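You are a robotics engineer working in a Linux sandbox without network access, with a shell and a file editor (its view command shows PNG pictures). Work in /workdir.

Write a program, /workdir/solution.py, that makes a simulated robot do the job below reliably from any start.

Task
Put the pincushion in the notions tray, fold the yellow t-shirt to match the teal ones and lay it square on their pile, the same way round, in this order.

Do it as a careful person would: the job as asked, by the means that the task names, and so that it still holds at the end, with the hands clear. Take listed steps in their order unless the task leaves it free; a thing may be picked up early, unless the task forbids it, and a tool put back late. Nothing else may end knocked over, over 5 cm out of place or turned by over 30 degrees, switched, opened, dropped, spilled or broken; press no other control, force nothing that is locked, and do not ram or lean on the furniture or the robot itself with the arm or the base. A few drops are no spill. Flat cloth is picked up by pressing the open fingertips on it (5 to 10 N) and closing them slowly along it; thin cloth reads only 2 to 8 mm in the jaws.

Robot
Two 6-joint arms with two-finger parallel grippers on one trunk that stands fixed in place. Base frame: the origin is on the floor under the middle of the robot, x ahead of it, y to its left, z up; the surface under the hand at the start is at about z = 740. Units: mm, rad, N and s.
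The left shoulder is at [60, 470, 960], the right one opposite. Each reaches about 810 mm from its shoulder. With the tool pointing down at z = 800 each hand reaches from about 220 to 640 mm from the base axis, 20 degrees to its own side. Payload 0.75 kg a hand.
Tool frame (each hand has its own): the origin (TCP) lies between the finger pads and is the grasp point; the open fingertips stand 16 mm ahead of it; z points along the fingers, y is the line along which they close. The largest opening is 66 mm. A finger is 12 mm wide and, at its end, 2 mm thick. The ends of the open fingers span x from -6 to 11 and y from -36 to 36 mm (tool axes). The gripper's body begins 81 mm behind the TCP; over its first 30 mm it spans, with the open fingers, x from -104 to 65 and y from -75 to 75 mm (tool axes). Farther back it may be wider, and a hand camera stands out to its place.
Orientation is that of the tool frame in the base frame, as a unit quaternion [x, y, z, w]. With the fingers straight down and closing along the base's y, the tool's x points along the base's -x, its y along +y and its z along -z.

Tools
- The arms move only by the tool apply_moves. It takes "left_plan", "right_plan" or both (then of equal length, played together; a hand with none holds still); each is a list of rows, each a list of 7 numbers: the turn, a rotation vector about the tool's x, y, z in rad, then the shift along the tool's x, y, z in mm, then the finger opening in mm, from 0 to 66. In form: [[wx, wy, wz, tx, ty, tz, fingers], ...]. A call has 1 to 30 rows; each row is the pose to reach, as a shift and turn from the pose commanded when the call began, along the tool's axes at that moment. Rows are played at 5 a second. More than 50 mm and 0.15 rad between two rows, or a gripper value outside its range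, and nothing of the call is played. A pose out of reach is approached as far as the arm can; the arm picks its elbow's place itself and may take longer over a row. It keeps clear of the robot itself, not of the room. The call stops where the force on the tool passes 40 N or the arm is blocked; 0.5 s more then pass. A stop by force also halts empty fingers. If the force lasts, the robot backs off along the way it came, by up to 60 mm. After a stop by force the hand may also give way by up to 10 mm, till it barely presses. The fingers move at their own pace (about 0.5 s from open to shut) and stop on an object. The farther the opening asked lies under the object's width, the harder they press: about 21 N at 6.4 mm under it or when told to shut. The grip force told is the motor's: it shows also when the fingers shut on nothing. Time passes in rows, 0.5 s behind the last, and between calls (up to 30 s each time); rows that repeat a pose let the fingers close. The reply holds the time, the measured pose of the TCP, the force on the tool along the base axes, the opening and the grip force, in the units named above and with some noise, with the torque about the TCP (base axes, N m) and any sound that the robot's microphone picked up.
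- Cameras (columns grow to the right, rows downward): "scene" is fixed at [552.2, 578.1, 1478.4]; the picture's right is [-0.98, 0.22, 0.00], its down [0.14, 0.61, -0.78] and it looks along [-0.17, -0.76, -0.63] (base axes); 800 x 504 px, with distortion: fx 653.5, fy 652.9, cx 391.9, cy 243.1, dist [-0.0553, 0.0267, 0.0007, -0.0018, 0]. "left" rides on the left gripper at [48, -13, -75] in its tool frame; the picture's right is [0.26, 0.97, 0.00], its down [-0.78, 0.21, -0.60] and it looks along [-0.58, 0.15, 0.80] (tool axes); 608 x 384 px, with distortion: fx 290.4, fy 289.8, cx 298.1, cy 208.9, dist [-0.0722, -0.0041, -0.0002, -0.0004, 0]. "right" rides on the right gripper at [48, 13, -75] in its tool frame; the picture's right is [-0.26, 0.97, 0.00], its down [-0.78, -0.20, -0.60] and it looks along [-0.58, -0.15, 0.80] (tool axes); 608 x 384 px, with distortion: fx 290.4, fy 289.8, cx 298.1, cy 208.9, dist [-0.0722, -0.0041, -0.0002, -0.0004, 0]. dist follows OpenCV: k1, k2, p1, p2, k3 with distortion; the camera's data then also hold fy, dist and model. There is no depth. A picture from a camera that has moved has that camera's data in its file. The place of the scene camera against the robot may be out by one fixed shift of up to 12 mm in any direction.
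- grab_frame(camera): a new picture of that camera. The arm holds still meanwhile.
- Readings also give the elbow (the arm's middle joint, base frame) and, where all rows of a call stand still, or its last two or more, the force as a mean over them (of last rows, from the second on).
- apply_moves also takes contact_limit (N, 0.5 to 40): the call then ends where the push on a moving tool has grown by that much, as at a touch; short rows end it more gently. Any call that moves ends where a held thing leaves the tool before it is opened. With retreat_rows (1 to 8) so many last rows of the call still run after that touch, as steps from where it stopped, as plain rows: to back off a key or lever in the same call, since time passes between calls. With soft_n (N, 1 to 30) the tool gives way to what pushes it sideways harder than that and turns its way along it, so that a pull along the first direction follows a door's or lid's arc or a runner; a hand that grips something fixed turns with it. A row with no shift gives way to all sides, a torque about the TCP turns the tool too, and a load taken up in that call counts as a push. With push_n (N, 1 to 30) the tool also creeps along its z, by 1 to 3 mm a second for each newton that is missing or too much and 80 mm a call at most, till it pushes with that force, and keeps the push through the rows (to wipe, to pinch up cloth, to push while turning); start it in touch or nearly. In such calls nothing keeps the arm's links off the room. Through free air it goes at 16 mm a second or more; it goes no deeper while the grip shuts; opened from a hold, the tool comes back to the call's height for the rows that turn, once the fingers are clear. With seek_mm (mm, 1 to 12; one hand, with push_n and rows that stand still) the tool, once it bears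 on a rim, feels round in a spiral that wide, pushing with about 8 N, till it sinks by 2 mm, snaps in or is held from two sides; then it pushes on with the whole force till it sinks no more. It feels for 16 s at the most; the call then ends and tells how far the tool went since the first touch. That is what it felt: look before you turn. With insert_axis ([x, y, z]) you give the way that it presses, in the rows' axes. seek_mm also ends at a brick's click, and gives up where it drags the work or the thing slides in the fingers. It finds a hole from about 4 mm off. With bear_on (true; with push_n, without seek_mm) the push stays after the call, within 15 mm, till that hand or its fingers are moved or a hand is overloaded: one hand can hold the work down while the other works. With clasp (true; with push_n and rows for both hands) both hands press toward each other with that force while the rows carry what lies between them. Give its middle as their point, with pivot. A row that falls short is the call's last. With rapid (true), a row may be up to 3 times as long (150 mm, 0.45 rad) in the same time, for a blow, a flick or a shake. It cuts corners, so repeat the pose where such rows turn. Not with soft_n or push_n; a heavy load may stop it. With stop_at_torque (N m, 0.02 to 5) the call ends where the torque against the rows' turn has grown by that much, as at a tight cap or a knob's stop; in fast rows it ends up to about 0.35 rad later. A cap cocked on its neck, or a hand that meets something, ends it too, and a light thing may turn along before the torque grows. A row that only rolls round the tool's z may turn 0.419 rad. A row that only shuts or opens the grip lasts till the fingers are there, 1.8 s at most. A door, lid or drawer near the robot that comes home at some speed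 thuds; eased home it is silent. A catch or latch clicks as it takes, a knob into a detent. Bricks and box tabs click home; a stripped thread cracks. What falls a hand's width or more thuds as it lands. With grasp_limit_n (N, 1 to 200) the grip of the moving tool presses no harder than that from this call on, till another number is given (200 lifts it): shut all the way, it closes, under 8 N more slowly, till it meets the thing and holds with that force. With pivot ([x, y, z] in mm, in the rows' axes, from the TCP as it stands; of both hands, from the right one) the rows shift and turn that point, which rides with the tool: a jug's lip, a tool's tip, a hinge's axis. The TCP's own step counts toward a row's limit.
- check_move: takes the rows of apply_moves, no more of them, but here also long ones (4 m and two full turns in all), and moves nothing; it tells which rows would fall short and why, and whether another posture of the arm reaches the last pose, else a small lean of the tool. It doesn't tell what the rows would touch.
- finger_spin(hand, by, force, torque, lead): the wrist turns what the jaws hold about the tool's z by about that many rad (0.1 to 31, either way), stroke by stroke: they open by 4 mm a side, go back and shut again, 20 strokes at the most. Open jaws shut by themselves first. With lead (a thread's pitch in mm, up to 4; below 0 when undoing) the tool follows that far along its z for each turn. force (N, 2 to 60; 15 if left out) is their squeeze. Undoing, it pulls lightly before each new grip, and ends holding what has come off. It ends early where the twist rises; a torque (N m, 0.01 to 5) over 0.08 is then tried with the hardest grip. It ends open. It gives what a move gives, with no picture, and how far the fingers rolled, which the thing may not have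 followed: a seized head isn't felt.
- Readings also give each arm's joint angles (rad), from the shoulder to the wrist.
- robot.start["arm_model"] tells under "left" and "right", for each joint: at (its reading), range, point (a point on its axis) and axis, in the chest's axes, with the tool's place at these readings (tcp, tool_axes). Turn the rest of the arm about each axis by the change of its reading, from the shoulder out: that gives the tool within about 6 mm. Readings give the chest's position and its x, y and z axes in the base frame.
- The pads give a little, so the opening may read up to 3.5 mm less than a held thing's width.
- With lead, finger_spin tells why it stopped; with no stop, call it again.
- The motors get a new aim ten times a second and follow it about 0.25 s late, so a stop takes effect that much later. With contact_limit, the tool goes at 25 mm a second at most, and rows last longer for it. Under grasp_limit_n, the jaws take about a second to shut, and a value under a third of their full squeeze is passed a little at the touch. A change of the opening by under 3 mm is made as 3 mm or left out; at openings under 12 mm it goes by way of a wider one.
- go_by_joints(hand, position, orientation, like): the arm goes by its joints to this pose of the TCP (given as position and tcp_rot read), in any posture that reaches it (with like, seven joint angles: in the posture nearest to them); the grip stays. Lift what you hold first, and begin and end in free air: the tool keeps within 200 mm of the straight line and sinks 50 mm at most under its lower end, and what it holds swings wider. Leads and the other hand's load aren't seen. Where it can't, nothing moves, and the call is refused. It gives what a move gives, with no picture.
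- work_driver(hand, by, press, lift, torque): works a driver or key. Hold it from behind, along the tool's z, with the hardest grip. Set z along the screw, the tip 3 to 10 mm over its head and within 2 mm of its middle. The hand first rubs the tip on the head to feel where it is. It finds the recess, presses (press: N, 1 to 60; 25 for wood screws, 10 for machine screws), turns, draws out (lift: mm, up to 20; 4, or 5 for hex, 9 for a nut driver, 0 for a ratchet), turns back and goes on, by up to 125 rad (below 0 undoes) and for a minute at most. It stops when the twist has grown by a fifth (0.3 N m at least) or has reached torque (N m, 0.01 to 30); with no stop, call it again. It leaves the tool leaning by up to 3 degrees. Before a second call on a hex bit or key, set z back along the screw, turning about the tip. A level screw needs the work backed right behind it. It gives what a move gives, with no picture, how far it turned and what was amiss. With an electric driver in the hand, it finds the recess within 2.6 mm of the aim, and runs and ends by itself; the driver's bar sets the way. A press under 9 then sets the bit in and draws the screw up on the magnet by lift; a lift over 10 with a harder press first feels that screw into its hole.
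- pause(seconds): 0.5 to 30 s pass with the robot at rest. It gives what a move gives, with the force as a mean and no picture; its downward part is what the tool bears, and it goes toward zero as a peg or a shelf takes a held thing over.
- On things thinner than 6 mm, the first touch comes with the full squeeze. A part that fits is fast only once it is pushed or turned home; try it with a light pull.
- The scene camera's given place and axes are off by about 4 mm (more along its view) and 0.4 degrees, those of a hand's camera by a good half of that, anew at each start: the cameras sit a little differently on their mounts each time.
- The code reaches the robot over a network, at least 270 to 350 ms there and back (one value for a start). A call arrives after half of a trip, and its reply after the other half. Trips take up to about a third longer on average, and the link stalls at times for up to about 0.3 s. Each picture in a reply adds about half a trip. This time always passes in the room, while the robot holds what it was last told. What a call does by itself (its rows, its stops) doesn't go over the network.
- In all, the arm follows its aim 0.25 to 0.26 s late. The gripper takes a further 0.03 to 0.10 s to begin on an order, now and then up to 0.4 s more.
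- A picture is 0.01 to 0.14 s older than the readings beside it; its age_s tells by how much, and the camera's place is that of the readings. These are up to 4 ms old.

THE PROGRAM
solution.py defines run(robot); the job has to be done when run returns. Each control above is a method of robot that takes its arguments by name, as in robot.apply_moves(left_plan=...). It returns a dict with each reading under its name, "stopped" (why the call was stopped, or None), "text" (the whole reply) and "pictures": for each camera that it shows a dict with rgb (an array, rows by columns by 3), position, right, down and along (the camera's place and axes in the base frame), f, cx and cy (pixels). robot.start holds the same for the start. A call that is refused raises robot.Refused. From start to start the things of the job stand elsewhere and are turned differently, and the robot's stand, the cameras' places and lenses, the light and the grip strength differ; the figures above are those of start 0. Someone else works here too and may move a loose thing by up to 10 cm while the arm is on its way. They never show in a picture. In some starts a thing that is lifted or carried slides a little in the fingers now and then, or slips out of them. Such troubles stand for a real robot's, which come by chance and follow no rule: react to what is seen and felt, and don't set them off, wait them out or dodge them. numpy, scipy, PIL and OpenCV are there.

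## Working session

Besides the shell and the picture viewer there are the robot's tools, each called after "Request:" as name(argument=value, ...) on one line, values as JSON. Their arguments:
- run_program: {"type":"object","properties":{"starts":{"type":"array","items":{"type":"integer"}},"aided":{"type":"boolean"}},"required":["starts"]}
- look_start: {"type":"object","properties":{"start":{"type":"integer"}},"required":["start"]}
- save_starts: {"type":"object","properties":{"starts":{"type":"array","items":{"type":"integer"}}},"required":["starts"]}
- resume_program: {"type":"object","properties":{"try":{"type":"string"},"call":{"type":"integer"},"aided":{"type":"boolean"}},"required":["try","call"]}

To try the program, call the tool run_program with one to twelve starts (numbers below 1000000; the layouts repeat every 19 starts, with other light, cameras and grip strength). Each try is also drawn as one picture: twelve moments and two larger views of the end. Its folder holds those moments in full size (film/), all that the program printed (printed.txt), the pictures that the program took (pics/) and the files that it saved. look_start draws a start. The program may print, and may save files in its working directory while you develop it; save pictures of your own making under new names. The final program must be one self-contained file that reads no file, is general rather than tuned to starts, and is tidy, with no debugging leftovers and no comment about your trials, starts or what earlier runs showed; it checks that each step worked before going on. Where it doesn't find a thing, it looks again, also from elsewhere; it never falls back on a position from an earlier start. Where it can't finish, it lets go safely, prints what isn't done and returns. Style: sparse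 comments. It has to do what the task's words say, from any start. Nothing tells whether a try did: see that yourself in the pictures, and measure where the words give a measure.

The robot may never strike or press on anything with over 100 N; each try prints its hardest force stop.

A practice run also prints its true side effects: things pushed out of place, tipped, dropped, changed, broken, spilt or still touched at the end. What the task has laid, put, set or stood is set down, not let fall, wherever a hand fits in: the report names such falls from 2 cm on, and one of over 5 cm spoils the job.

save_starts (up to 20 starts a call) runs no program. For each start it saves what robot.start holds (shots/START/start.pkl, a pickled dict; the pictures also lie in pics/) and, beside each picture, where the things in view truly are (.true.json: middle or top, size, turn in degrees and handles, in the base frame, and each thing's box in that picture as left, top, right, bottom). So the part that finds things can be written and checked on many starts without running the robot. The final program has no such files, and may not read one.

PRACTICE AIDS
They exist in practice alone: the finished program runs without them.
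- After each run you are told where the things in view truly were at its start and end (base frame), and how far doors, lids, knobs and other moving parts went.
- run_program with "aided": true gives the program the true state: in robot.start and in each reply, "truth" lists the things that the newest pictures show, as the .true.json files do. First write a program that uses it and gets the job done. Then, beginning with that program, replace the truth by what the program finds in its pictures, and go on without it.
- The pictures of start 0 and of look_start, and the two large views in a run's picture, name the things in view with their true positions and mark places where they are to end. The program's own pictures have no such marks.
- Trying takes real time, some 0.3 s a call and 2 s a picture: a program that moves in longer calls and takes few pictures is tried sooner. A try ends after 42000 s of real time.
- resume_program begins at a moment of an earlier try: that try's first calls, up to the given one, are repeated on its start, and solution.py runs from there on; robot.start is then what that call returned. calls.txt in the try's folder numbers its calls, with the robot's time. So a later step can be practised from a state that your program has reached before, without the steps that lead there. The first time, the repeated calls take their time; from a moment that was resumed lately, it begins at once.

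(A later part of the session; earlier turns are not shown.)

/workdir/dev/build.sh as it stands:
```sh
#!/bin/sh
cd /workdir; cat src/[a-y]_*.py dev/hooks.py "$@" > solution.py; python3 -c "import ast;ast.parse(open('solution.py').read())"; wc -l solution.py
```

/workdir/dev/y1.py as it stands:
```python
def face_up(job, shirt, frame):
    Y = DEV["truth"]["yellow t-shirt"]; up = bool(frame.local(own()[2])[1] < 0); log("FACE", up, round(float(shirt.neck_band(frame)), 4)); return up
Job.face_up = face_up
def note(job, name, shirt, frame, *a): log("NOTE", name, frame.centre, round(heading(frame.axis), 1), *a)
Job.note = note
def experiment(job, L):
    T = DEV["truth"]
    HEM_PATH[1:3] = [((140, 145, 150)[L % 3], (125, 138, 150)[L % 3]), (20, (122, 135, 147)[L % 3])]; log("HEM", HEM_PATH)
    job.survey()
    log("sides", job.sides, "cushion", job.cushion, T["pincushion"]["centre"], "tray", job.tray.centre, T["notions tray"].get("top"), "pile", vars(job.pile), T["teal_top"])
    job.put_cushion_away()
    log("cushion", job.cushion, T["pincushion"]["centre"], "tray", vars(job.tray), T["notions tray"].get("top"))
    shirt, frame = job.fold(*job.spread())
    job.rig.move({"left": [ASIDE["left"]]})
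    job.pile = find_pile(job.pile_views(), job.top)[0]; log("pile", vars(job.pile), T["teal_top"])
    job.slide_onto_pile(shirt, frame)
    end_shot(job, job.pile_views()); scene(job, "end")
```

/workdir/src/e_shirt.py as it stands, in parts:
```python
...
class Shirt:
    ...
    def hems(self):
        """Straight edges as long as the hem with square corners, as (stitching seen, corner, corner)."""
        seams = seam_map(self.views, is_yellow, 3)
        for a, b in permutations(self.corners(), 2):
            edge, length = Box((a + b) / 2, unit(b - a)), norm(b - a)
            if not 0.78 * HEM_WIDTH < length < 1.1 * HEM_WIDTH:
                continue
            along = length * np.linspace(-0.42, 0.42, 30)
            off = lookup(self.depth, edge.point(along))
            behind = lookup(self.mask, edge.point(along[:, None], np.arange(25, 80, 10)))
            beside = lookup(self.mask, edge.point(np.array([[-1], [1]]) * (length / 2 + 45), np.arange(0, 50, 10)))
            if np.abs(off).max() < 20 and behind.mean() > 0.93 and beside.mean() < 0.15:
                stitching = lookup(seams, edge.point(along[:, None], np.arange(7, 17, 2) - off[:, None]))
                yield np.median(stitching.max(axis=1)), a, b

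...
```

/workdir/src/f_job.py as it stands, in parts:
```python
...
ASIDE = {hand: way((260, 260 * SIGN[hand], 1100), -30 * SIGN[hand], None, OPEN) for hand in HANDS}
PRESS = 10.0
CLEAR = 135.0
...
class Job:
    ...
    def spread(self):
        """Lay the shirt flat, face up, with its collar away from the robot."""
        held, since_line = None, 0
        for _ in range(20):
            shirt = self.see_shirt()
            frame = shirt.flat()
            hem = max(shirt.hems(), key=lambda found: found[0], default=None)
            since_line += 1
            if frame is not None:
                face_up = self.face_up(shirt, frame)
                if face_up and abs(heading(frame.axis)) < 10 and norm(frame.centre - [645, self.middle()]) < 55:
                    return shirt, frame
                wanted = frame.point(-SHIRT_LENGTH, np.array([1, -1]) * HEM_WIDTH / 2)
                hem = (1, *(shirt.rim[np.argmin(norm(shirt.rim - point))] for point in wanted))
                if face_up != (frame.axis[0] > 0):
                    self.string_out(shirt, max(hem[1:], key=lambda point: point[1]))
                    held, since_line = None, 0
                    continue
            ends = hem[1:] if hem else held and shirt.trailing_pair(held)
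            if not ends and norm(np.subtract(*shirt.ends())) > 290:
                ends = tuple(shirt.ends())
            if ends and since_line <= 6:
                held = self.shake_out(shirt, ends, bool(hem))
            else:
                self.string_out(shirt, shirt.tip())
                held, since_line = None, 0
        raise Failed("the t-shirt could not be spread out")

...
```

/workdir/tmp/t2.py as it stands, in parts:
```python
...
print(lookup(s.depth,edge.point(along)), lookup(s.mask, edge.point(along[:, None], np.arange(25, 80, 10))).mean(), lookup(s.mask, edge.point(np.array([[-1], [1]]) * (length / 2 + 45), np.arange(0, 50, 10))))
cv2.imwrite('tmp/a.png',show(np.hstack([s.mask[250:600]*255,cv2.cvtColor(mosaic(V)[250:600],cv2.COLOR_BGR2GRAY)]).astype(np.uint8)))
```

```bash
cd /workdir && sed -i 's/np.abs(off).max() < 20 and/np.abs(off).max() < 26 and/' src/e_shirt.py && sed -i 's/for _ in range(20):/for _ in range(LAYS):/; s/^PRESS = 10.0/LAYS = 20\nPRESS = 10.0/' src/f_job.py && echo "LAYS = 9" >> dev/y1.py && dev/build.sh dev/y1.py && python3 dev/fake.py N 1 | tail -1
```

```text
1232 solution.py
wall 13 t 168.9500000000001
```

Request:
run_program(starts=[0,1,2,4,6,8,9,11,12,13,14,17], aided=true)

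```text
start 0: the program ran to its end; ended at 250 s after 110 calls; force stops 0; side effects: none; picture: runs/018_start0/film.png
truly, at the start (base frame, mm): pincushion middle [277.0, 97.0, 756.0], turned -112.0 degrees; notions tray top [617.0, -439.0, 745.0], turned -54.0 degrees; yellow t-shirt middle [506.0, -80.0, 770.0], its own corners (two of the hem, then the upper outer ends) [[451.0, -97.0, 741.0], [463.0, -34.0, 741.0], [487.0, 16.0, 741.0], [551.0, -97.0, 741.0]], the middle of its top edge [494.0, -28.0, 773.0], 22% lying open; folded teal t-shirt middle [393.0, -470.0, 770.0], turned -97.0 degrees; folded teal t-shirt middle [385.0, -476.0, 750.0], turned -100.0 degrees; notions tray middle [617.0, -439.0, 751.0], turned -54.0 degrees; binding reel middle [658.0, -471.0, 753.0], turned -69.0 degrees
truly, at the end (base frame, mm): pincushion middle [596.0, -421.0, 761.0], turned -177.0 degrees; notions tray top [617.0, -439.0, 745.0], turned -54.0 degrees; yellow t-shirt middle [379.0, -455.0, 797.0], its own corners (two of the hem, then the upper outer ends) [[424.0, -405.0, 766.0], [422.0, -473.0, 782.0], [427.0, -408.0, 796.0], [421.0, -490.0, 812.0]], the middle of its top edge [468.0, -477.0, 784.0], 24% lying open; folded teal t-shirt middle [391.0, -499.0, 770.0], turned -95.0 degrees; folded teal t-shirt middle [385.0, -477.0, 750.0], turned -100.0 degrees; notions tray middle [617.0, -439.0, 751.0], turned -54.0 degrees; binding reel middle [658.0, -471.0, 753.0], turned -69.0 degrees
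wall 1436 t 248.6

start 1: the program ran to its end; ended at 298 s after 119 calls; force stops 0; side effects: none; picture: runs/018_start1/film.png
truly, at the start (base frame, mm): pincushion middle [306.0, 87.0, 756.0], turned 37.0 degrees; notions tray top [605.0, -369.0, 745.0], turned -76.0 degrees; yellow t-shirt middle [426.0, -86.0, 770.0], its own corners (two of the hem, then the upper outer ends) [[381.0, -121.0, 741.0], [370.0, -58.0, 741.0], [375.0, -3.0, 741.0], [474.0, -87.0, 741.0]], the middle of its top edge [396.0, -43.0, 772.0], 21% lying open; folded teal t-shirt middle [365.0, -385.0, 770.0], turned -70.0 degrees; folded teal t-shirt middle [362.0, -390.0, 750.0], turned -72.0 degrees; notions tray middle [605.0, -369.0, 751.0], turned -76.0 degrees; binding reel middle [632.0, -414.0, 753.0], turned -91.0 degrees
truly, at the end (base frame, mm): pincushion middle [596.0, -346.0, 761.0], turned -16.0 degrees; notions tray top [605.0, -369.0, 745.0], turned -76.0 degrees; yellow t-shirt middle [532.0, 30.0, 749.0], its own corners (two of the hem, then the upper outer ends) [[600.0, -187.0, 751.0], [431.0, -103.0, 742.0], [407.0, 159.0, 748.0], [463.0, 53.0, 760.0]], the middle of its top edge [589.0, 203.0, 744.0], 56% lying open; notions tray middle [605.0, -369.0, 751.0], turned -76.0 degrees; binding reel middle [632.0, -414.0, 753.0], turned -91.0 degrees; folded teal t-shirt middle [365.0, -385.0, 770.0], turned -70.0 degrees; folded teal t-shirt middle [362.0, -390.0, 750.0], turned -72.0 degrees; fabric bolt middle [800.0, -501.0, 794.0], turned -90.0 degrees; fabric bolt middle [800.0, -509.0, 758.0], turned -93.0 degrees; folded fabric middle [729.0, 601.0, 771.0], its own corners [[634.0, 702.0, 770.0], [635.0, 695.0, 771.0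], [639.0, 696.0, 771.0], [644.0, 699.0, 773.0]], 27% lying open; ball of yarn middle [710.0, 460.0, 1149.0], turned 6.0 degrees
 **k); log(f"< {name}", r if isinstance(r, (bool, list, type(None))) else ""); return r
                                          ~^^^^^^^^^^^^^^
  File "solution.py", line 1028, in spread
    raise Failed("the t-shirt could not be spread out")
<run_path>.Failed: the t-shirt could not be spread out

wall 1569 t 297.4

start 2: the program ran to its end; ended at 210 s after 99 calls; force stops 0; side effects: none; picture: runs/018_start2/film.png
truly, at the start (base frame, mm): pincushion middle [290.0, 159.0, 756.0], turned 124.0 degrees; notions tray top [538.0, -276.0, 745.0], turned -96.0 degrees; yellow t-shirt middle [355.0, -55.0, 770.0], its own corners (two of the hem, then the upper outer ends) [[298.0, -60.0, 741.0], [323.0, -1.0, 741.0], [357.0, 43.0, 741.0], [395.0, -81.0, 741.0]], the middle of its top edge [354.0, -2.0, 773.0], 22% lying open; folded teal t-shirt middle [327.0, -316.0, 770.0], turned -75.0 degrees; folded teal t-shirt middle [323.0, -320.0, 750.0], turned -78.0 degrees; notions tray middle [538.0, -276.0, 751.0], turned -96.0 degrees; binding reel middle [548.0, -327.0, 753.0], turned -111.0 degrees
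truly, at the end (base frame, mm): pincushion middle [520.0, -278.0, 761.0], turned 78.0 degrees; notions tray top [538.0, -276.0, 745.0], turned -96.0 degrees; yellow t-shirt middle [547.0, 34.0, 750.0], its own corners (two of the hem, then the upper outer ends) [[579.0, 172.0, 754.0], [585.0, 121.0, 741.0], [595.0, -167.0, 762.0], [410.0, 125.0, 746.0]], the middle of its top edge [445.0, -90.0, 748.0], 56% lying open; notions tray middle [538.0, -276.0, 751.0], turned -96.0 degrees; binding reel middle [550.0, -331.0, 753.0], turned -111.0 degrees; folded teal t-shirt middle [327.0, -316.0, 770.0], turned -75.0 degrees; folded teal t-shirt middle [323.0, -320.0, 750.0], turned -78.0 degrees; fabric bolt middle [750.0, -451.0, 794.0], turned -90.0 degrees; fabric bolt middle [750.0, -459.0, 758.0], turned -93.0 degrees
 **k); log(f"< {name}", r if isinstance(r, (bool, list, type(None))) else ""); return r
                                          ~^^^^^^^^^^^^^^
  File "solution.py", line 1028, in spread
    raise Failed("the t-shirt could not be spread out")
<run_path>.Failed: the t-shirt could not be spread out

wall 1019 t 210.3

start 4: the program ran to its end; ended at 302 s after 127 calls; force stops 0; side effects: none; picture: runs/018_start4/film.png
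truly, at the start (base frame, mm): pincushion middle [285.0, 117.0, 756.0], turned 53.0 degrees; notions tray top [616.0, -370.0, 745.0], turned -72.0 degrees; yellow t-shirt middle [424.0, -6.0, 770.0], its own corners (two of the hem, then the upper outer ends) [[381.0, -43.0, 741.0], [366.0, 19.0, 741.0], [367.0, 74.0, 741.0], [472.0, -3.0, 741.0]], the middle of its top edge [391.0, 36.0, 772.0], 21% lying open; folded teal t-shirt middle [398.0, -420.0, 770.0], turned -82.0 degrees; folded teal t-shirt middle [393.0, -425.0, 750.0], turned -85.0 degrees; notions tray middle [616.0, -370.0, 751.0], turned -72.0 degrees; binding reel middle [646.0, -413.0, 753.0], turned -87.0 degrees; fabric bolt middle [800.0, -501.0, 794.0], turned -90.0 degrees; fabric bolt middle [800.0, -509.0, 758.0], turned -93.0 degrees
truly, at the end (base frame, mm): pincushion middle [604.0, -345.0, 761.0], turned -4.0 degrees; notions tray top [616.0, -370.0, 745.0], turned -72.0 degrees; yellow t-shirt middle [381.0, -422.0, 799.0], its own corners (two of the hem, then the upper outer ends) [[402.0, -349.0, 782.0], [406.0, -427.0, 782.0], [404.0, -373.0, 794.0], [423.0, -424.0, 808.0]], the middle of its top edge [482.0, -406.0, 782.0], 27% lying open; folded teal t-shirt middle [398.0, -420.0, 770.0], turned -82.0 degrees; folded teal t-shirt middle [393.0, -425.0, 750.0], turned -85.0 degrees; notions tray middle [616.0, -370.0, 751.0], turned -72.0 degrees; binding reel middle [646.0, -413.0, 753.0], turned -87.0 degrees
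wall 1586 t 300.3

start 6: the program ran to its end; ended at 242 s after 109 calls; force stops 0; side effects: none; picture: runs/018_start6/film.png
truly, at the start (base frame, mm): pincushion middle [270.0, 206.0, 756.0], turned -138.0 degrees; notions tray top [606.0, -446.0, 745.0], turned -126.0 degrees; yellow t-shirt middle [382.0, -97.0, 770.0], its own corners (two of the hem, then the upper outer ends) [[332.0, -123.0, 741.0], [332.0, -59.0, 741.0], [346.0, -6.0, 741.0], [429.0, -105.0, 741.0]], the middle of its top edge [361.0, -48.0, 772.0], 22% lying open; folded teal t-shirt middle [363.0, -457.0, 770.0], turned -76.0 degrees; folded teal t-shirt middle [359.0, -461.0, 750.0], turned -79.0 degrees; notions tray middle [606.0, -446.0, 751.0], turned -126.0 degrees; binding reel middle [589.0, -495.0, 753.0], turned -141.0 degrees
truly, at the end (base frame, mm): pincushion middle [624.0, -420.0, 761.0], turned 153.0 degrees; notions tray top [606.0, -446.0, 745.0], turned -126.0 degrees; yellow t-shirt middle [571.0, 21.0, 754.0], its own corners (two of the hem, then the upper outer ends) [[604.0, -122.0, 765.0], [580.0, -135.0, 750.0], [474.0, 100.0, 741.0], [467.0, 91.0, 755.0]], the middle of its top edge [614.0, 157.0, 749.0], 38% lying open; notions tray middle [606.0, -446.0, 751.0], turned -126.0 degrees; binding reel middle [589.0, -495.0, 753.0], turned -141.0 degrees; folded teal t-shirt middle [363.0, -457.0, 770.0], turned -76.0 degrees; folded teal t-shirt middle [359.0, -461.0, 750.0], turned -79.0 degrees; fabric bolt middle [800.0, -501.0, 794.0], turned -90.0 degrees; fabric bolt middle [800.0, -509.0, 758.0], turned -93.0 degrees; folded fabric middle [729.0, 601.0, 771.0], its own corners [[634.0, 702.0, 770.0], [635.0, 695.0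, 771.0], [639.0, 696.0, 771.0], [644.0, 699.0, 773.0]], 27% lying open
 **k); log(f"< {name}", r if isinstance(r, (bool, list, type(None))) else ""); return r
                                          ~^^^^^^^^^^^^^^
  File "solution.py", line 1028, in spread
    raise Failed("the t-shirt could not be spread out")
<run_path>.Failed: the t-shirt could not be spread out

wall 1044 t 241.9

start 8: the program ran to its end; ended at 268 s after 117 calls; force stops 0; side effects: none; picture: runs/018_start8/film.png
truly, at the start (base frame, mm): pincushion middle [327.0, 175.0, 756.0], turned -85.0 degrees; notions tray top [648.0, -386.0, 745.0], turned -126.0 degrees; yellow t-shirt middle [441.0, -43.0, 770.0], its own corners (two of the hem, then the upper outer ends) [[385.0, -55.0, 741.0], [403.0, 7.0, 741.0], [431.0, 54.0, 741.0], [483.0, -65.0, 741.0]], the middle of its top edge [433.0, 9.0, 773.0], 22% lying open; folded teal t-shirt middle [425.0, -396.0, 770.0], turned -92.0 degrees; folded teal t-shirt middle [419.0, -403.0, 750.0], turned -95.0 degrees
truly, at the end (base frame, mm): pincushion middle [662.0, -360.0, 761.0], turned -144.0 degrees; notions tray top [648.0, -386.0, 745.0], turned -126.0 degrees; yellow t-shirt middle [412.0, -385.0, 792.0], its own corners (two of the hem, then the upper outer ends) [[444.0, -361.0, 773.0], [469.0, -420.0, 782.0], [464.0, -414.0, 797.0], [438.0, -365.0, 795.0]], the middle of its top edge [515.0, -375.0, 774.0], 28% lying open; folded teal t-shirt middle [431.0, -452.0, 770.0], turned -86.0 degrees; folded teal t-shirt middle [419.0, -407.0, 750.0], turned -94.0 degrees; binding reel middle [631.0, -435.0, 753.0], turned -141.0 degrees; notions tray middle [648.0, -386.0, 751.0], turned -126.0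 degrees
wall 1468 t 266.4

start 9: the program ran to its end; ended at 209 s after 103 calls; force stops 0; side effects: none; picture: runs/018_start9/film.png
truly, at the start (base frame, mm): pincushion middle [258.0, 177.0, 756.0], turned 13.0 degrees; notions tray top [617.0, -445.0, 745.0], turned -96.0 degrees; yellow t-shirt middle [476.0, -86.0, 770.0], its own corners (two of the hem, then the upper outer ends) [[424.0, -109.0, 741.0], [429.0, -45.0, 741.0], [448.0, 7.0, 741.0], [522.0, -99.0, 741.0]], the middle of its top edge [459.0, -36.0, 772.0], 21% lying open; folded teal t-shirt middle [391.0, -417.0, 770.0], turned -67.0 degrees; folded teal t-shirt middle [388.0, -421.0, 750.0], turned -70.0 degrees; notions tray middle [617.0, -445.0, 751.0], turned -96.0 degrees
truly, at the end (base frame, mm): pincushion middle [619.0, -418.0, 761.0], turned -55.0 degrees; notions tray top [617.0, -445.0, 745.0], turned -96.0 degrees; yellow t-shirt middle [413.0, 6.0, 747.0], its own corners (two of the hem, then the upper outer ends) [[260.0, 134.0, 747.0], [472.0, 187.0, 752.0], [638.0, 15.0, 745.0], [246.0, -139.0, 744.0]], the middle of its top edge [474.0, -143.0, 742.0], 83% lying open
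 **k); log(f"< {name}", r if isinstance(r, (bool, list, type(None))) else ""); return r
                                          ~^^^^^^^^^^^^^^
  File "solution.py", line 1028, in spread
    raise Failed("the t-shirt could not be spread out")
<run_path>.Failed: the t-shirt could not be spread out

wall 770 t 208.1

start 11: the program ran to its end; ended at 51 s after 30 calls; force stops 0; side effects: none; picture: runs/018_start11/film.png
truly, at the start (base frame, mm): pincushion middle [291.0, 281.0, 756.0], turned -164.0 degrees; notions tray top [559.0, -308.0, 745.0], turned -102.0 degrees; yellow t-shirt middle [370.0, -57.0, 770.0], its own corners (two of the hem, then the upper outer ends) [[317.0, -80.0, 741.0], [322.0, -16.0, 741.0], [340.0, 36.0, 741.0], [416.0, -69.0, 741.0]], the middle of its top edge [351.0, -7.0, 773.0], 22% lying open; folded teal t-shirt middle [299.0, -260.0, 770.0], turned -86.0 degrees; folded teal t-shirt middle [295.0, -267.0, 750.0], turned -89.0 degrees; notions tray middle [559.0, -308.0, 751.0], turned -102.0 degrees; binding reel middle [563.0, -360.0, 753.0], turned -117.0 degrees
truly, at the end (base frame, mm): pincushion middle [291.0, 281.0, 756.0], turned -164.0 degrees; notions tray top [559.0, -308.0, 745.0], turned -102.0 degrees; yellow t-shirt middle [370.0, -57.0, 770.0], its own corners (two of the hem, then the upper outer ends) [[317.0, -80.0, 741.0], [322.0, -16.0, 741.0], [340.0, 36.0, 741.0], [416.0, -69.0, 741.0]], the middle of its top edge [351.0, -7.0, 773.0], 22% lying open; folded teal t-shirt middle [299.0, -260.0, 770.0], turned -86.0 degrees; folded teal t-shirt middle [295.0, -267.0, 750.0], turned -89.0 degrees
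 job.tray.centre, T["notions tray"].get("top"), "pile", vars(job.pile), T["teal_top"])
                                                                                                                                              ~~~~^^^^^^^^^^
TypeError: vars() argument must have __dict__ attribute

wall 58 t 49.3

start 12: the program ran to its end; ended at 326 s after 145 calls; force stops 0; side effects: none; picture: runs/018_start12/film.png
truly, at the start (base frame, mm): pincushion middle [347.0, 258.0, 756.0], turned -101.0 degrees; notions tray top [554.0, -243.0, 745.0], turned -84.0 degrees; yellow t-shirt middle [494.0, 44.0, 770.0], its own corners (two of the hem, then the upper outer ends) [[443.0, 18.0, 741.0], [444.0, 82.0, 741.0], [459.0, 135.0, 741.0], [541.0, 35.0, 741.0]], the middle of its top edge [473.0, 93.0, 773.0], 22% lying open; folded teal t-shirt middle [343.0, -369.0, 770.0], turned -91.0 degrees; folded teal t-shirt middle [337.0, -376.0, 750.0], turned -94.0 degrees; notions tray middle [554.0, -243.0, 751.0], turned -84.0 degrees; binding reel middle [574.0, -291.0, 753.0], turned -99.0 degrees
truly, at the end (base frame, mm): pincushion middle [531.0, -258.0, 761.0], turned -168.0 degrees; notions tray top [546.0, -264.0, 745.0], turned -87.0 degrees; yellow t-shirt middle [322.0, -361.0, 794.0], its own corners (two of the hem, then the upper outer ends) [[361.0, -279.0, 753.0], [388.0, -363.0, 782.0], [376.0, -345.0, 792.0], [350.0, -363.0, 799.0]], the middle of its top edge [422.0, -358.0, 782.0], 28% lying open; folded teal t-shirt middle [346.0, -404.0, 770.0], turned -83.0 degrees; folded teal t-shirt middle [337.0, -377.0, 750.0], turned -94.0 degrees; binding reel middle [568.0, -305.0, 753.0], turned -100.0 degrees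; notions tray middle [546.0, -264.0, 751.0], turned -87.0 degrees
wall 1746 t 325.0

start 13: the program ran to its end; ended at 218 s after 105 calls; force stops 0; side effects: none; picture: runs/018_start13/film.png
truly, at the start (base frame, mm): pincushion middle [247.0, 214.0, 756.0], turned -125.0 degrees; notions tray top [551.0, -396.0, 745.0], turned -63.0 degrees; yellow t-shirt middle [394.0, 4.0, 770.0], its own corners (two of the hem, then the upper outer ends) [[348.0, -29.0, 741.0], [339.0, 34.0, 741.0], [345.0, 89.0, 741.0], [442.0, 3.0, 741.0]], the middle of its top edge [365.0, 49.0, 772.0], 21% lying open; folded teal t-shirt middle [316.0, -424.0, 770.0], turned -89.0 degrees; notions tray middle [551.0, -396.0, 751.0], turned -63.0 degrees; folded teal t-shirt middle [312.0, -431.0, 750.0], turned -91.0 degrees; binding reel middle [587.0, -434.0, 753.0], turned -78.0 degrees; fabric bolt middle [750.0, -451.0, 794.0], turned -90.0 degrees; fabric bolt middle [750.0, -459.0, 758.0], turned -93.0 degrees
truly, at the end (base frame, mm): pincushion middle [533.0, -382.0, 761.0], turned -177.0 degrees; notions tray top [551.0, -396.0, 745.0], turned -63.0 degrees; yellow t-shirt middle [505.0, 6.0, 747.0], its own corners (two of the hem, then the upper outer ends) [[436.0, -23.0, 751.0], [600.0, -200.0, 765.0], [340.0, -116.0, 741.0], [590.0, 232.0, 746.0]], the middle of its top edge [387.0, 112.0, 748.0], 69% lying open; notions tray middle [551.0, -396.0, 751.0], turned -63.0 degrees; binding reel middle [587.0, -434.0, 753.0], turned -78.0 degrees; fabric bolt middle [750.0, -451.0, 794.0], turned -90.0 degrees; fabric bolt middle [750.0, -459.0, 758.0], turned -93.0 degrees; folded teal t-shirt middle [316.0, -424.0, 770.0], turned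 -89.0 degrees; folded teal t-shirt middle [312.0, -431.0, 750.0], turned -91.0 degrees
 **k); log(f"< {name}", r if isinstance(r, (bool, list, type(None))) else ""); return r
                                          ~^^^^^^^^^^^^^^
  File "solution.py", line 1028, in spread
    raise Failed("the t-shirt could not be spread out")
<run_path>.Failed: the t-shirt could not be spread out

wall 937 t 217.8

start 14: the program ran to its end; ended at 324 s after 129 calls; force stops 0; side effects: none; picture: runs/018_start14/film.png
truly, at the start (base frame, mm): pincushion middle [427.0, 165.0, 756.0], turned -106.0 degrees; notions tray top [609.0, -320.0, 745.0], turned -62.0 degrees; yellow t-shirt middle [494.0, -9.0, 770.0], its own corners (two of the hem, then the upper outer ends) [[439.0, -27.0, 741.0], [449.0, 36.0, 741.0], [471.0, 86.0, 741.0], [539.0, -24.0, 741.0]], the middle of its top edge [479.0, 42.0, 772.0], 22% lying open; folded teal t-shirt middle [375.0, -326.0, 770.0], turned -102.0 degrees; folded teal t-shirt middle [366.0, -332.0, 750.0], turned -104.0 degrees
truly, at the end (base frame, mm): pincushion middle [593.0, -297.0, 761.0], turned -178.0 degrees; notions tray top [609.0, -320.0, 745.0], turned -62.0 degrees; yellow t-shirt middle [541.0, 24.0, 751.0], its own corners (two of the hem, then the upper outer ends) [[556.0, -167.0, 744.0], [427.0, -106.0, 742.0], [496.0, 191.0, 748.0], [544.0, 39.0, 747.0]], the middle of its top edge [540.0, 181.0, 767.0], 53% lying open; notions tray middle [609.0, -320.0, 751.0], turned -62.0 degrees; binding reel middle [645.0, -357.0, 753.0], turned -77.0 degrees; folded teal t-shirt middle [375.0, -326.0, 770.0], turned -102.0 degrees; folded teal t-shirt middle [366.0, -332.0, 750.0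], turned -104.0 degrees; fabric bolt middle [800.0, -451.0, 794.0], turned -90.0 degrees; fabric bolt middle [800.0, -459.0, 758.0], turned -93.0 degrees
 **k); log(f"< {name}", r if isinstance(r, (bool, list, type(None))) else ""); return r
                                          ~^^^^^^^^^^^^^^
  File "solution.py", line 1028, in spread
    raise Failed("the t-shirt could not be spread out")
<run_path>.Failed: the t-shirt could not be spread out

wall 1633 t 324.1

start 17: the program ran to its end; ended at 321 s after 129 calls; force stops 0; side effects: none; picture: runs/018_start17/film.png
truly, at the start (base frame, mm): pincushion middle [318.0, 205.0, 756.0], turned 129.0 degrees; notions tray top [559.0, -352.0, 745.0], turned -74.0 degrees; yellow t-shirt middle [360.0, -60.0, 770.0], its own corners (two of the hem, then the upper outer ends) [[306.0, -78.0, 741.0], [316.0, -15.0, 741.0], [339.0, 35.0, 741.0], [405.0, -76.0, 741.0]], the middle of its top edge [346.0, -9.0, 773.0], 21% lying open; folded teal t-shirt middle [314.0, -347.0, 770.0], turned -79.0 degrees; folded teal t-shirt middle [309.0, -352.0, 750.0], turned -81.0 degrees
truly, at the end (base frame, mm): pincushion middle [546.0, -327.0, 761.0], turned 60.0 degrees; notions tray top [559.0, -352.0, 745.0], turned -74.0 degrees; yellow t-shirt middle [525.0, -29.0, 753.0], its own corners (two of the hem, then the upper outer ends) [[421.0, 70.0, 762.0], [530.0, 156.0, 742.0], [395.0, -1.0, 741.0], [609.0, -113.0, 771.0]], the middle of its top edge [570.0, -156.0, 742.0], 46% lying open; notions tray middle [559.0, -352.0, 751.0], turned -74.0 degrees; binding reel middle [587.0, -396.0, 753.0], turned -89.0 degrees; folded teal t-shirt middle [314.0, -347.0, 770.0], turned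 -79.0 degrees; fabric bolt middle [750.0, -451.0, 794.0], turned -90.0 degrees; folded teal t-shirt middle [309.0, -352.0, 750.0], turned -81.0 degrees; fabric bolt middle [750.0, -459.0, 758.0], turned -93.0 degrees
 **k); log(f"< {name}", r if isinstance(r, (bool, list, type(None))) else ""); return r
                                          ~^^^^^^^^^^^^^^
  File "solution.py", line 1028, in spread
    raise Failed("the t-shirt could not be spread out")
<run_path>.Failed: the t-shirt could not be spread out

wall 1735 t 321.3
```

```bash
cd /workdir && cat > dev/rows.py <<'E'
import sys,glob,cv2,numpy as np
# rows.py run starts [size] [first:last]
run=sys.argv[1]; S=int(sys.argv[3]) if len(sys.argv)>3 else 190; sl=slice(*[int(a) if a else None for a in sys.argv[4].split(':')]) if len(sys.argv)>4 else slice(None); rows=[]
for n in sys.argv[2].split(','):
    ims=[]
    for f in sorted(glob.glob(f'runs/{run}_start{n}/m[0-9]*.png'))[sl]:
        im=cv2.imread(f)
        if im.shape[1]==330: im=im[10:,25:315]
        im=cv2.resize(im,(S,S),interpolation=cv2.INTER_AREA if S<im.shape[0] else cv2.INTER_CUBIC); cv2.putText(im,n+':'+f.split('/')[-1][1:3],(3,12),0,0.45,(0,140,0),1); ims.append(im)
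    if ims: rows.append(np.hstack(ims))
W=max(r.shape[1] for r in rows); cv2.imwrite('tmp/a.png',np.vstack([cv2.copyMakeBorder(r,0,0,0,W-r.shape[1],0) for r in rows]))
E
python3 dev/rows.py 018 0,4,8,12 200
```

```text
(no output)
```

View /workdir/tmp/a.png

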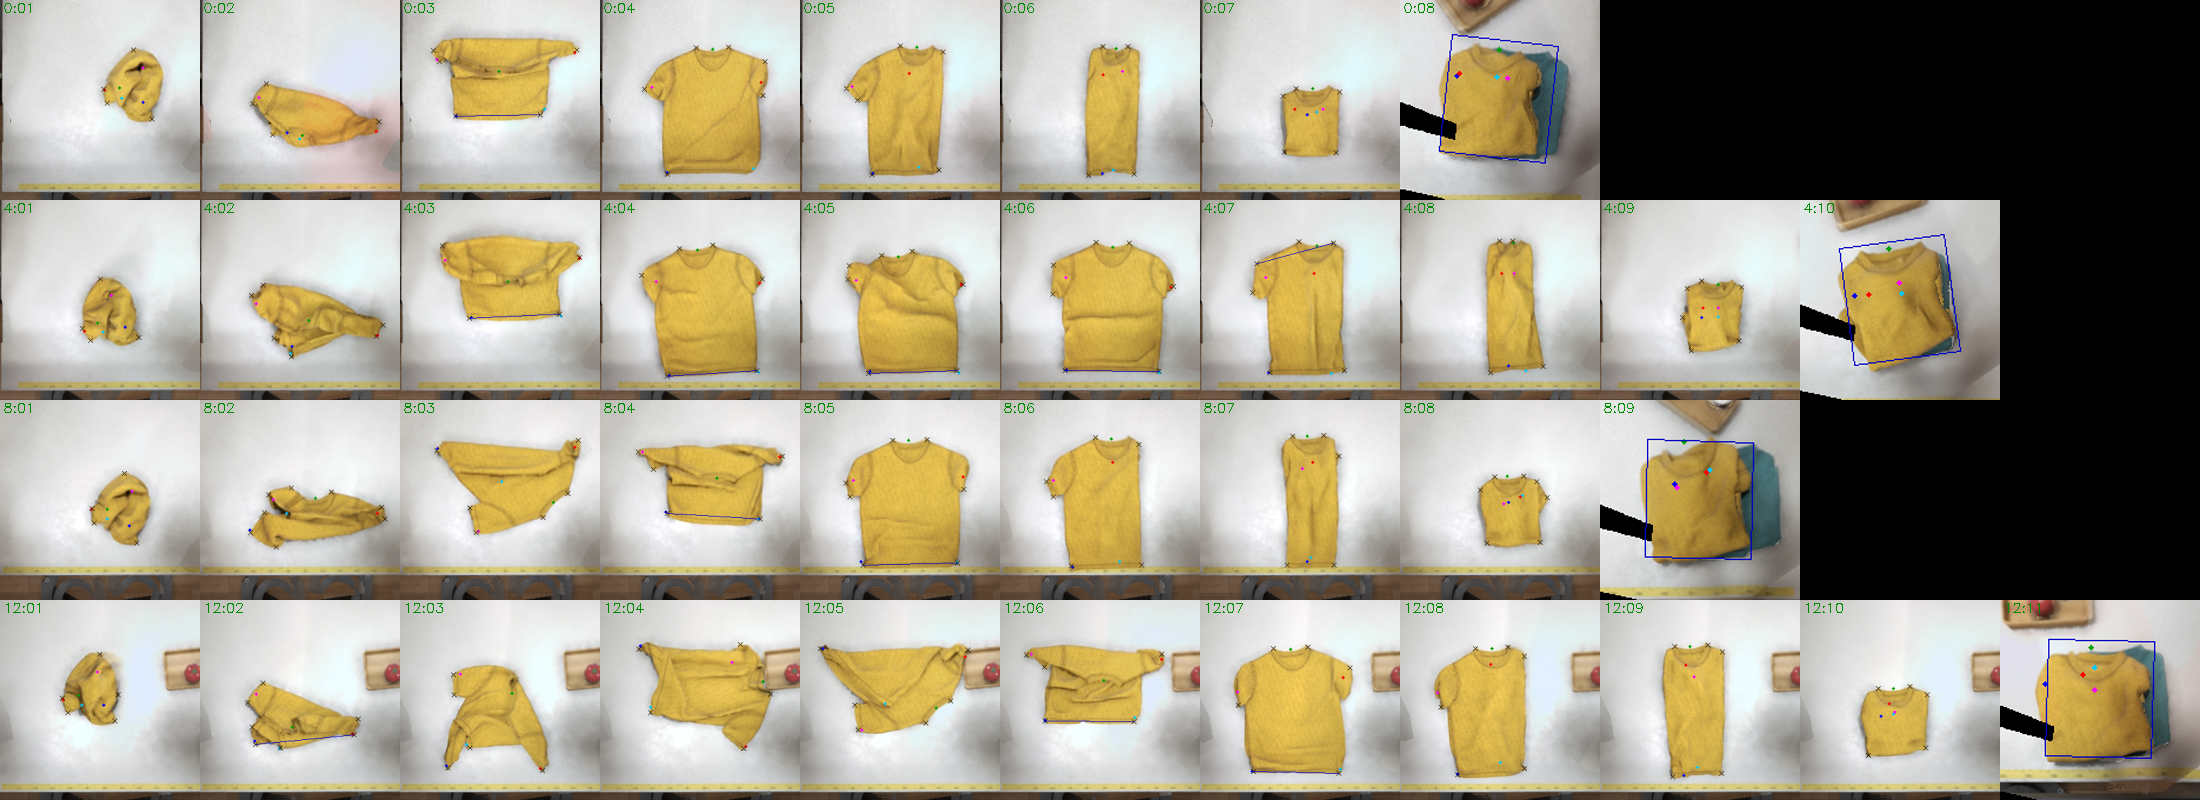

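```bash
cd /workdir && python3 dev/rows.py 018 1,2,6,9,13,14,17 200; for n in 1 2 6 9 13 14 17; do echo "== $n"; sed -n '/> spread/,$p' runs/018_start$n/log.txt | grep -E "^>|PINCH|held|area|GAP|TEXT" | sed 's/PINCH//; s/np.float64//g' | awk '/^  area/{printf "\n"} {printf "%s ", $0}' | sed 's/  */ /g; s/c[0-9]* {/{/g; s/flat None//' | cut -c1-250; done
```

```text
== 1
> spread c47 
 area 25424.0 hems []  > string_out {'left': ([364.0, -25.0], 'A@25')} held True 
 area 36712.0 hems []  > shake_out {'left': ([354.0, 119.0], 'hem0@39'), 'right': ([384.0, -201.0], 'A@29')} held True 
 area 71888.0 hems []  > shake_out {'left': ([381.0, 88.0], 'B@13'), 'right': ([622.0, -151.0], 'A@41')} held True 
 area 59244.0 hems [(0.046, 'hem0@8', 'hem1@41')]  > shake_out {'left': ([415.0, 93.0], 'hem0@17'), 'right': ([413.0, -115.0], 'hem1@35')} held True 
 area 83976.0 hems [(0.063, 'hem0@10', 'hem1@31'), (0.011, 'B@38', 'hem0@10'), (0.006, 'A@70', 'B@6')]  > shake_out {'left': ([251.0, 127.0], 'hem0@11'), 'right': ([261.0, -130.0], 'hem1@25')} held True 
 area 88584.0 hems [(0.064, 'hem0@8', 'hem1@16'), (0.014, 'B@28', 'hem0@8')]  > shake_out {'left': ([254.0, 127.0], 'hem0@4'), 'right': ([261.0, -123.0], 'hem1@13')} held True 
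 area 85796.0 hems [(0.069, 'hem0@8', 'hem1@26'), (0.015, 'B@34', 'hem0@8')]  > shake_out {'left': ([259.0, 135.0], 'hem0@7'), 'right': ([255.0, -124.0], 'hem1@18')} held True 
 area 90828.0 hems [(0.055, 'hem0@10', 'hem1@23'), (0.01, 'B@33', 'hem0@10')] flat (array([576.9, 6. ]), 0.6, 0.0332) > string_out {'left': ([259.0, 137.0], 'hem0@14')} held True 
 area 32904.0 hems []  > shake_out {'left': ([428.0, 152.0], 'B@91'), 'right': ([367.0, -205.0], 'hem0@3')} held True 
== 2
> spread c47 
 area 22524.0 hems []  > string_out {'left': ([326.0, 36.0], 'A@32')} held True 
 area 39616.0 hems []  > shake_out {'left': ([300.0, 189.0], 'hem0@19'), 'right': ([361.0, -139.0], 'A@18')} held True 
 area 54512.0 hems [(0.0, 'hem0@19', 'B@22')]  > shake_out {'left': ([586.0, 183.0], 'hem0@8'), 'right': ([374.0, 102.0], 'B@12')} held True 
 area 89084.0 hems [(0.027, 'hem1@14', 'hem0@28'), (0.021, 'B@31', 'A@193'), (0.011, 'B@160', 'A@6')]  > shake_out {'left': ([496.0, 147.0], 'hem1@10'), 'right': None} held False 
 area 89220.0 hems [(0.025, 'hem1@13', 'hem0@28'), (0.024, 'B@31', 'A@191'), (0.012, 'B@160', 'A@6')]  > shake_out {'left': ([497.0, 148.0], 'hem1@9'), 'right': None} held False 
 area 89264.0 hems [(0.027, 'hem1@13', 'hem0@28'), (0.021, 'B@31', 'A@193'), (0.011, 'B@160', 'A@6')]  > shake_out {'left': ([497.0, 148.0], 'hem1@9'), 'right': None} held False 
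 area 89220.0 hems [(0.03, 'hem1@13', 'hem0@28'), (0.023, 'B@31', 'A@193'), (0.01, 'B@160', 'A@6')]  > shake_out {'left': ([497.0, 148.0], 'hem1@9'), 'right': None} held False 
 area 89132.0 hems [(0.032, 'hem1@13', 'hem0@28'), (0.024, 'B@31', 'A@193'), (0.01, 'B@160', 'A@6')]  > string_out {'left': ([622.0, 6.0], 'A@11')} held True 
 area 40792.0 hems []  > shake_out {'left': ([319.0, 215.0], 'hem0@42'), 'right': ([357.0, -133.0], 'A@14')} held True 
== 6
> spread c57 
 area 23932.0 hems []  > string_out {'left': ([319.0, -26.0], 'A@33')} held True 
 area 38840.0 hems []  > shake_out {'left': ([386.0, 124.0], 'hem0@10'), 'right': ([374.0, -197.0], 'A@15')} held True 
 area 70300.0 hems [(0.007, 'A@20', 'hem0@54'), (0.006, 'hem0@9', 'B@5')]  > shake_out {'left': ([601.0, 156.0], 'hem0@56'), 'right': ([621.0, -141.0], 'A@9')} held True 
 area 64784.0 hems []  > shake_out {'left': ([488.0, 74.0], 'B@6'), 'right': None} held False 
 area 64780.0 hems []  > shake_out {'left': ([488.0, 74.0], 'B@6'), 'right': None} held False 
 area 64696.0 hems []  > shake_out {'left': ([488.0, 74.0], 'B@6'), 'right': None} held False 
 area 64688.0 hems []  > shake_out {'left': ([488.0, 74.0], 'B@6'), 'right': None} held False 
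 area 64684.0 hems []  > string_out {'left': ([255.0, 140.0], 'hem0@45')} held True 
 area 33056.0 hems []  > shake_out {'left': ([392.0, 127.0], 'A@134'), 'right': ([383.0, -203.0], 'hem0@42')} held True 
== 9
> spread c57 
 area 24072.0 hems []  > string_out {'left': ([428.0, -4.0], 'A@23')} held True 
 area 34424.0 hems []  > shake_out {'left': ([337.0, 128.0], 'hem0@7'), 'right': ([369.0, -211.0], 'A@26')} held True 
 area 57344.0 hems [(0.005, 'hem0@16', 'B@11')]  > shake_out {'left': ([604.0, 173.0], 'hem0@10'), 'right': ([381.0, 102.0], 'B@6')} held True 
 area 95348.0 hems [(0.04, 'hem1@11', 'hem0@18'), (0.02, 'B@1', 'A@190')]  > shake_out {'left': ([474.0, 174.0], 'hem1@13'), 'right': None} held False 
 area 95448.0 hems [(0.041, 'hem1@11', 'hem0@22'), (0.021, 'B@4', 'A@190')]  > shake_out {'left': ([474.0, 174.0], 'hem1@13'), 'right': None} held False 
 area 95352.0 hems [(0.039, 'hem1@11', 'hem0@22'), (0.019, 'B@4', 'A@190')]  > shake_out {'left': ([474.0, 174.0], 'hem1@13'), 'right': None} held False 
 area 95368.0 hems [(0.035, 'hem1@11', 'hem0@18'), (0.021, 'B@4', 'A@190')]  > shake_out {'left': ([474.0, 174.0], 'hem1@13'), 'right': None} held False 
 area 95412.0 hems [(0.035, 'hem1@11', 'hem0@18'), (0.023, 'B@4', 'A@190')]  > string_out {'left': ([640.0, 16.0], 'A@2')} TEXT ['left hand out of reach, approached as far as the arm can: row 7 (row 7: joint 2 at its end (1 is at the shoulder); short
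 area 95172.0 hems [(0.039, 'hem1@11', 'hem0@17'), (0.019, 'B@4', 'A@190')]  > shake_out {'left': ([474.0, 174.0], 'hem1@13'), 'right': None} held False 
== 13
> spread c57 
 area 22812.0 hems []  > string_out {'left': ([323.0, 69.0], 'A@30')} held True 
 area 43868.0 hems [(0.012, 'hem1@12', 'A@44')]  > shake_out {'left': ([312.0, 28.0], 'hem1@12'), 'right': ([376.0, -203.0], 'A@35')} held True 
 area 90884.0 hems [(0.059, 'hem0@14', 'hem1@10'), (0.014, 'hem1@10', 'A@38'), (0.014, 'A@38', 'B@165')]  > shake_out {'left': ([481.0, 162.0], 'hem0@6'), 'right': None} held False 
 area 90936.0 hems [(0.059, 'hem0@14', 'hem1@10'), (0.016, 'A@38', 'B@165'), (0.015, 'hem1@10', 'A@38')]  > shake_out {'left': ([481.0, 162.0], 'hem0@6'), 'right': None} held False 
 area 90860.0 hems [(0.055, 'hem0@15', 'hem1@10'), (0.017, 'hem1@10', 'A@38'), (0.016, 'A@38', 'B@162')]  > shake_out {'left': ([483.0, 162.0], 'hem0@8'), 'right': None} held False 
 area 90840.0 hems [(0.059, 'hem0@14', 'hem1@10'), (0.017, 'hem1@10', 'A@38'), (0.013, 'A@38', 'B@162')]  > shake_out {'left': ([481.0, 162.0], 'hem0@6'), 'right': None} held False 
 area 90864.0 hems [(0.06, 'hem0@15', 'hem1@10'), (0.016, 'hem1@10', 'A@38'), (0.014, 'A@38', 'B@162')]  > shake_out {'left': ([483.0, 162.0], 'hem0@8'), 'right': None} held False 
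 area 90880.0 hems [(0.062, 'hem0@15', 'hem1@10'), (0.018, 'A@38', 'B@162'), (0.016, 'hem1@10', 'A@38')]  > string_out {'left': ([255.0, 131.0], 'hem1@8')} held True 
 area 44172.0 hems []  > shake_out {'left': ([469.0, 163.0], 'B@8'), 'right': ([383.0, -207.0], 'hem1@8')} held True 
== 14
> spread c57 
 area 23064.0 hems []  > string_out {'left': ([452.0, 72.0], 'A@24')} held True 
 area 37532.0 hems []  > shake_out {'left': ([340.0, 147.0], 'hem0@12'), 'right': ([382.0, -185.0], 'A@32')} held True 
 area 61220.0 hems []  > shake_out {'left': ([389.0, 84.0], 'B@4'), 'right': ([616.0, -171.0], 'A@26')} held True 
 area 62464.0 hems [(0.048, 'hem0@8', 'hem1@25')]  > shake_out {'left': ([418.0, 114.0], 'hem0@19'), 'right': ([386.0, -102.0], 'hem1@26')} held True 
 area 92688.0 hems [(0.06, 'hem0@10', 'hem1@8'), (0.005, 'B@68', 'hem0@10')]  > shake_out {'left': ([251.0, 124.0], 'hem0@14'), 'right': ([251.0, -98.0], 'hem1@10')} held True 
 area 95660.0 hems [(0.054, 'hem0@9', 'hem1@7'), (0.006, 'B@57', 'hem0@9')] flat (array([587.6, 26.5]), 5.4, 0.0055) > shake_out {'left': ([259.0, 114.0], 'hem0@15'), 'right': ([258.0, -122.0], 'hem1@6')} held True 
 area 94500.0 hems [(0.077, 'hem0@2', 'hem1@9'), (0.015, 'B@56', 'hem0@2')] flat (array([582.1, 12.3]), 3.2, 0.0034) > shake_out {'left': ([252.0, 113.0], 'hem0@14'), 'right': ([257.0, -126.0], 'hem1@11')} held True 
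 area 92808.0 hems [(0.05, 'hem0@6', 'hem1@15'), (0.013, 'B@55', 'hem0@6')]  > string_out {'left': ([253.0, 125.0], 'hem0@8')} held True 
 area 42276.0 hems []  > shake_out {'left': ([409.0, 147.0], 'A@54'), 'right': ([374.0, -196.0], 'hem0@33')} held True 
== 17
> spread c57 
 area 23400.0 hems []  > string_out {'left': ([324.0, 22.0], 'A@20')} held True 
 area 39364.0 hems []  > shake_out {'left': ([301.0, 142.0], 'hem0@15'), 'right': ([393.0, -202.0], 'A@26')} held True 
 area 51172.0 hems []  > shake_out {'left': ([438.0, 105.0], 'B@17'), 'right': ([616.0, -182.0], 'A@23')} held True 
 area 62708.0 hems [(0.034, 'hem0@6', 'hem1@16')]  > shake_out {'left': ([408.0, 118.0], 'hem0@17'), 'right': ([410.0, -123.0], 'hem1@18')} held True 
 area 96484.0 hems [(0.057, 'hem0@12', 'hem1@7')] flat (array([580.2, 15.9]), 1.5, 0.0085) > shake_out {'left': ([257.0, 120.0], 'hem0@26'), 'right': ([249.0, -112.0], 'hem1@18')} held True 
 area 94624.0 hems [(0.049, 'hem0@14', 'hem1@7')]  > shake_out {'left': ([263.0, 120.0], 'hem0@23'), 'right': ([257.0, -122.0], 'hem1@9')} held True 
 area 88304.0 hems [(0.047, 'hem0@12', 'hem1@10'), (0.015, 'A@47', 'B@170'), (0.009, 'hem1@10', 'A@47')]  > shake_out {'left': ([261.0, 113.0], 'hem0@21'), 'right': ([253.0, -126.0], 'hem1@7')} held True 
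 area 84728.0 hems [(0.047, 'hem0@19', 'hem1@11'), (0.017, 'A@44', 'B@150'), (0.006, 'hem1@11', 'A@44')]  > string_out {'left': ([437.0, 182.0], 'B@48')} held True 
 area 45396.0 hems []  > shake_out {'left': ([424.0, 111.0], 'A@46'), 'right': ([397.0, -209.0], 'B@47')} held True 
```

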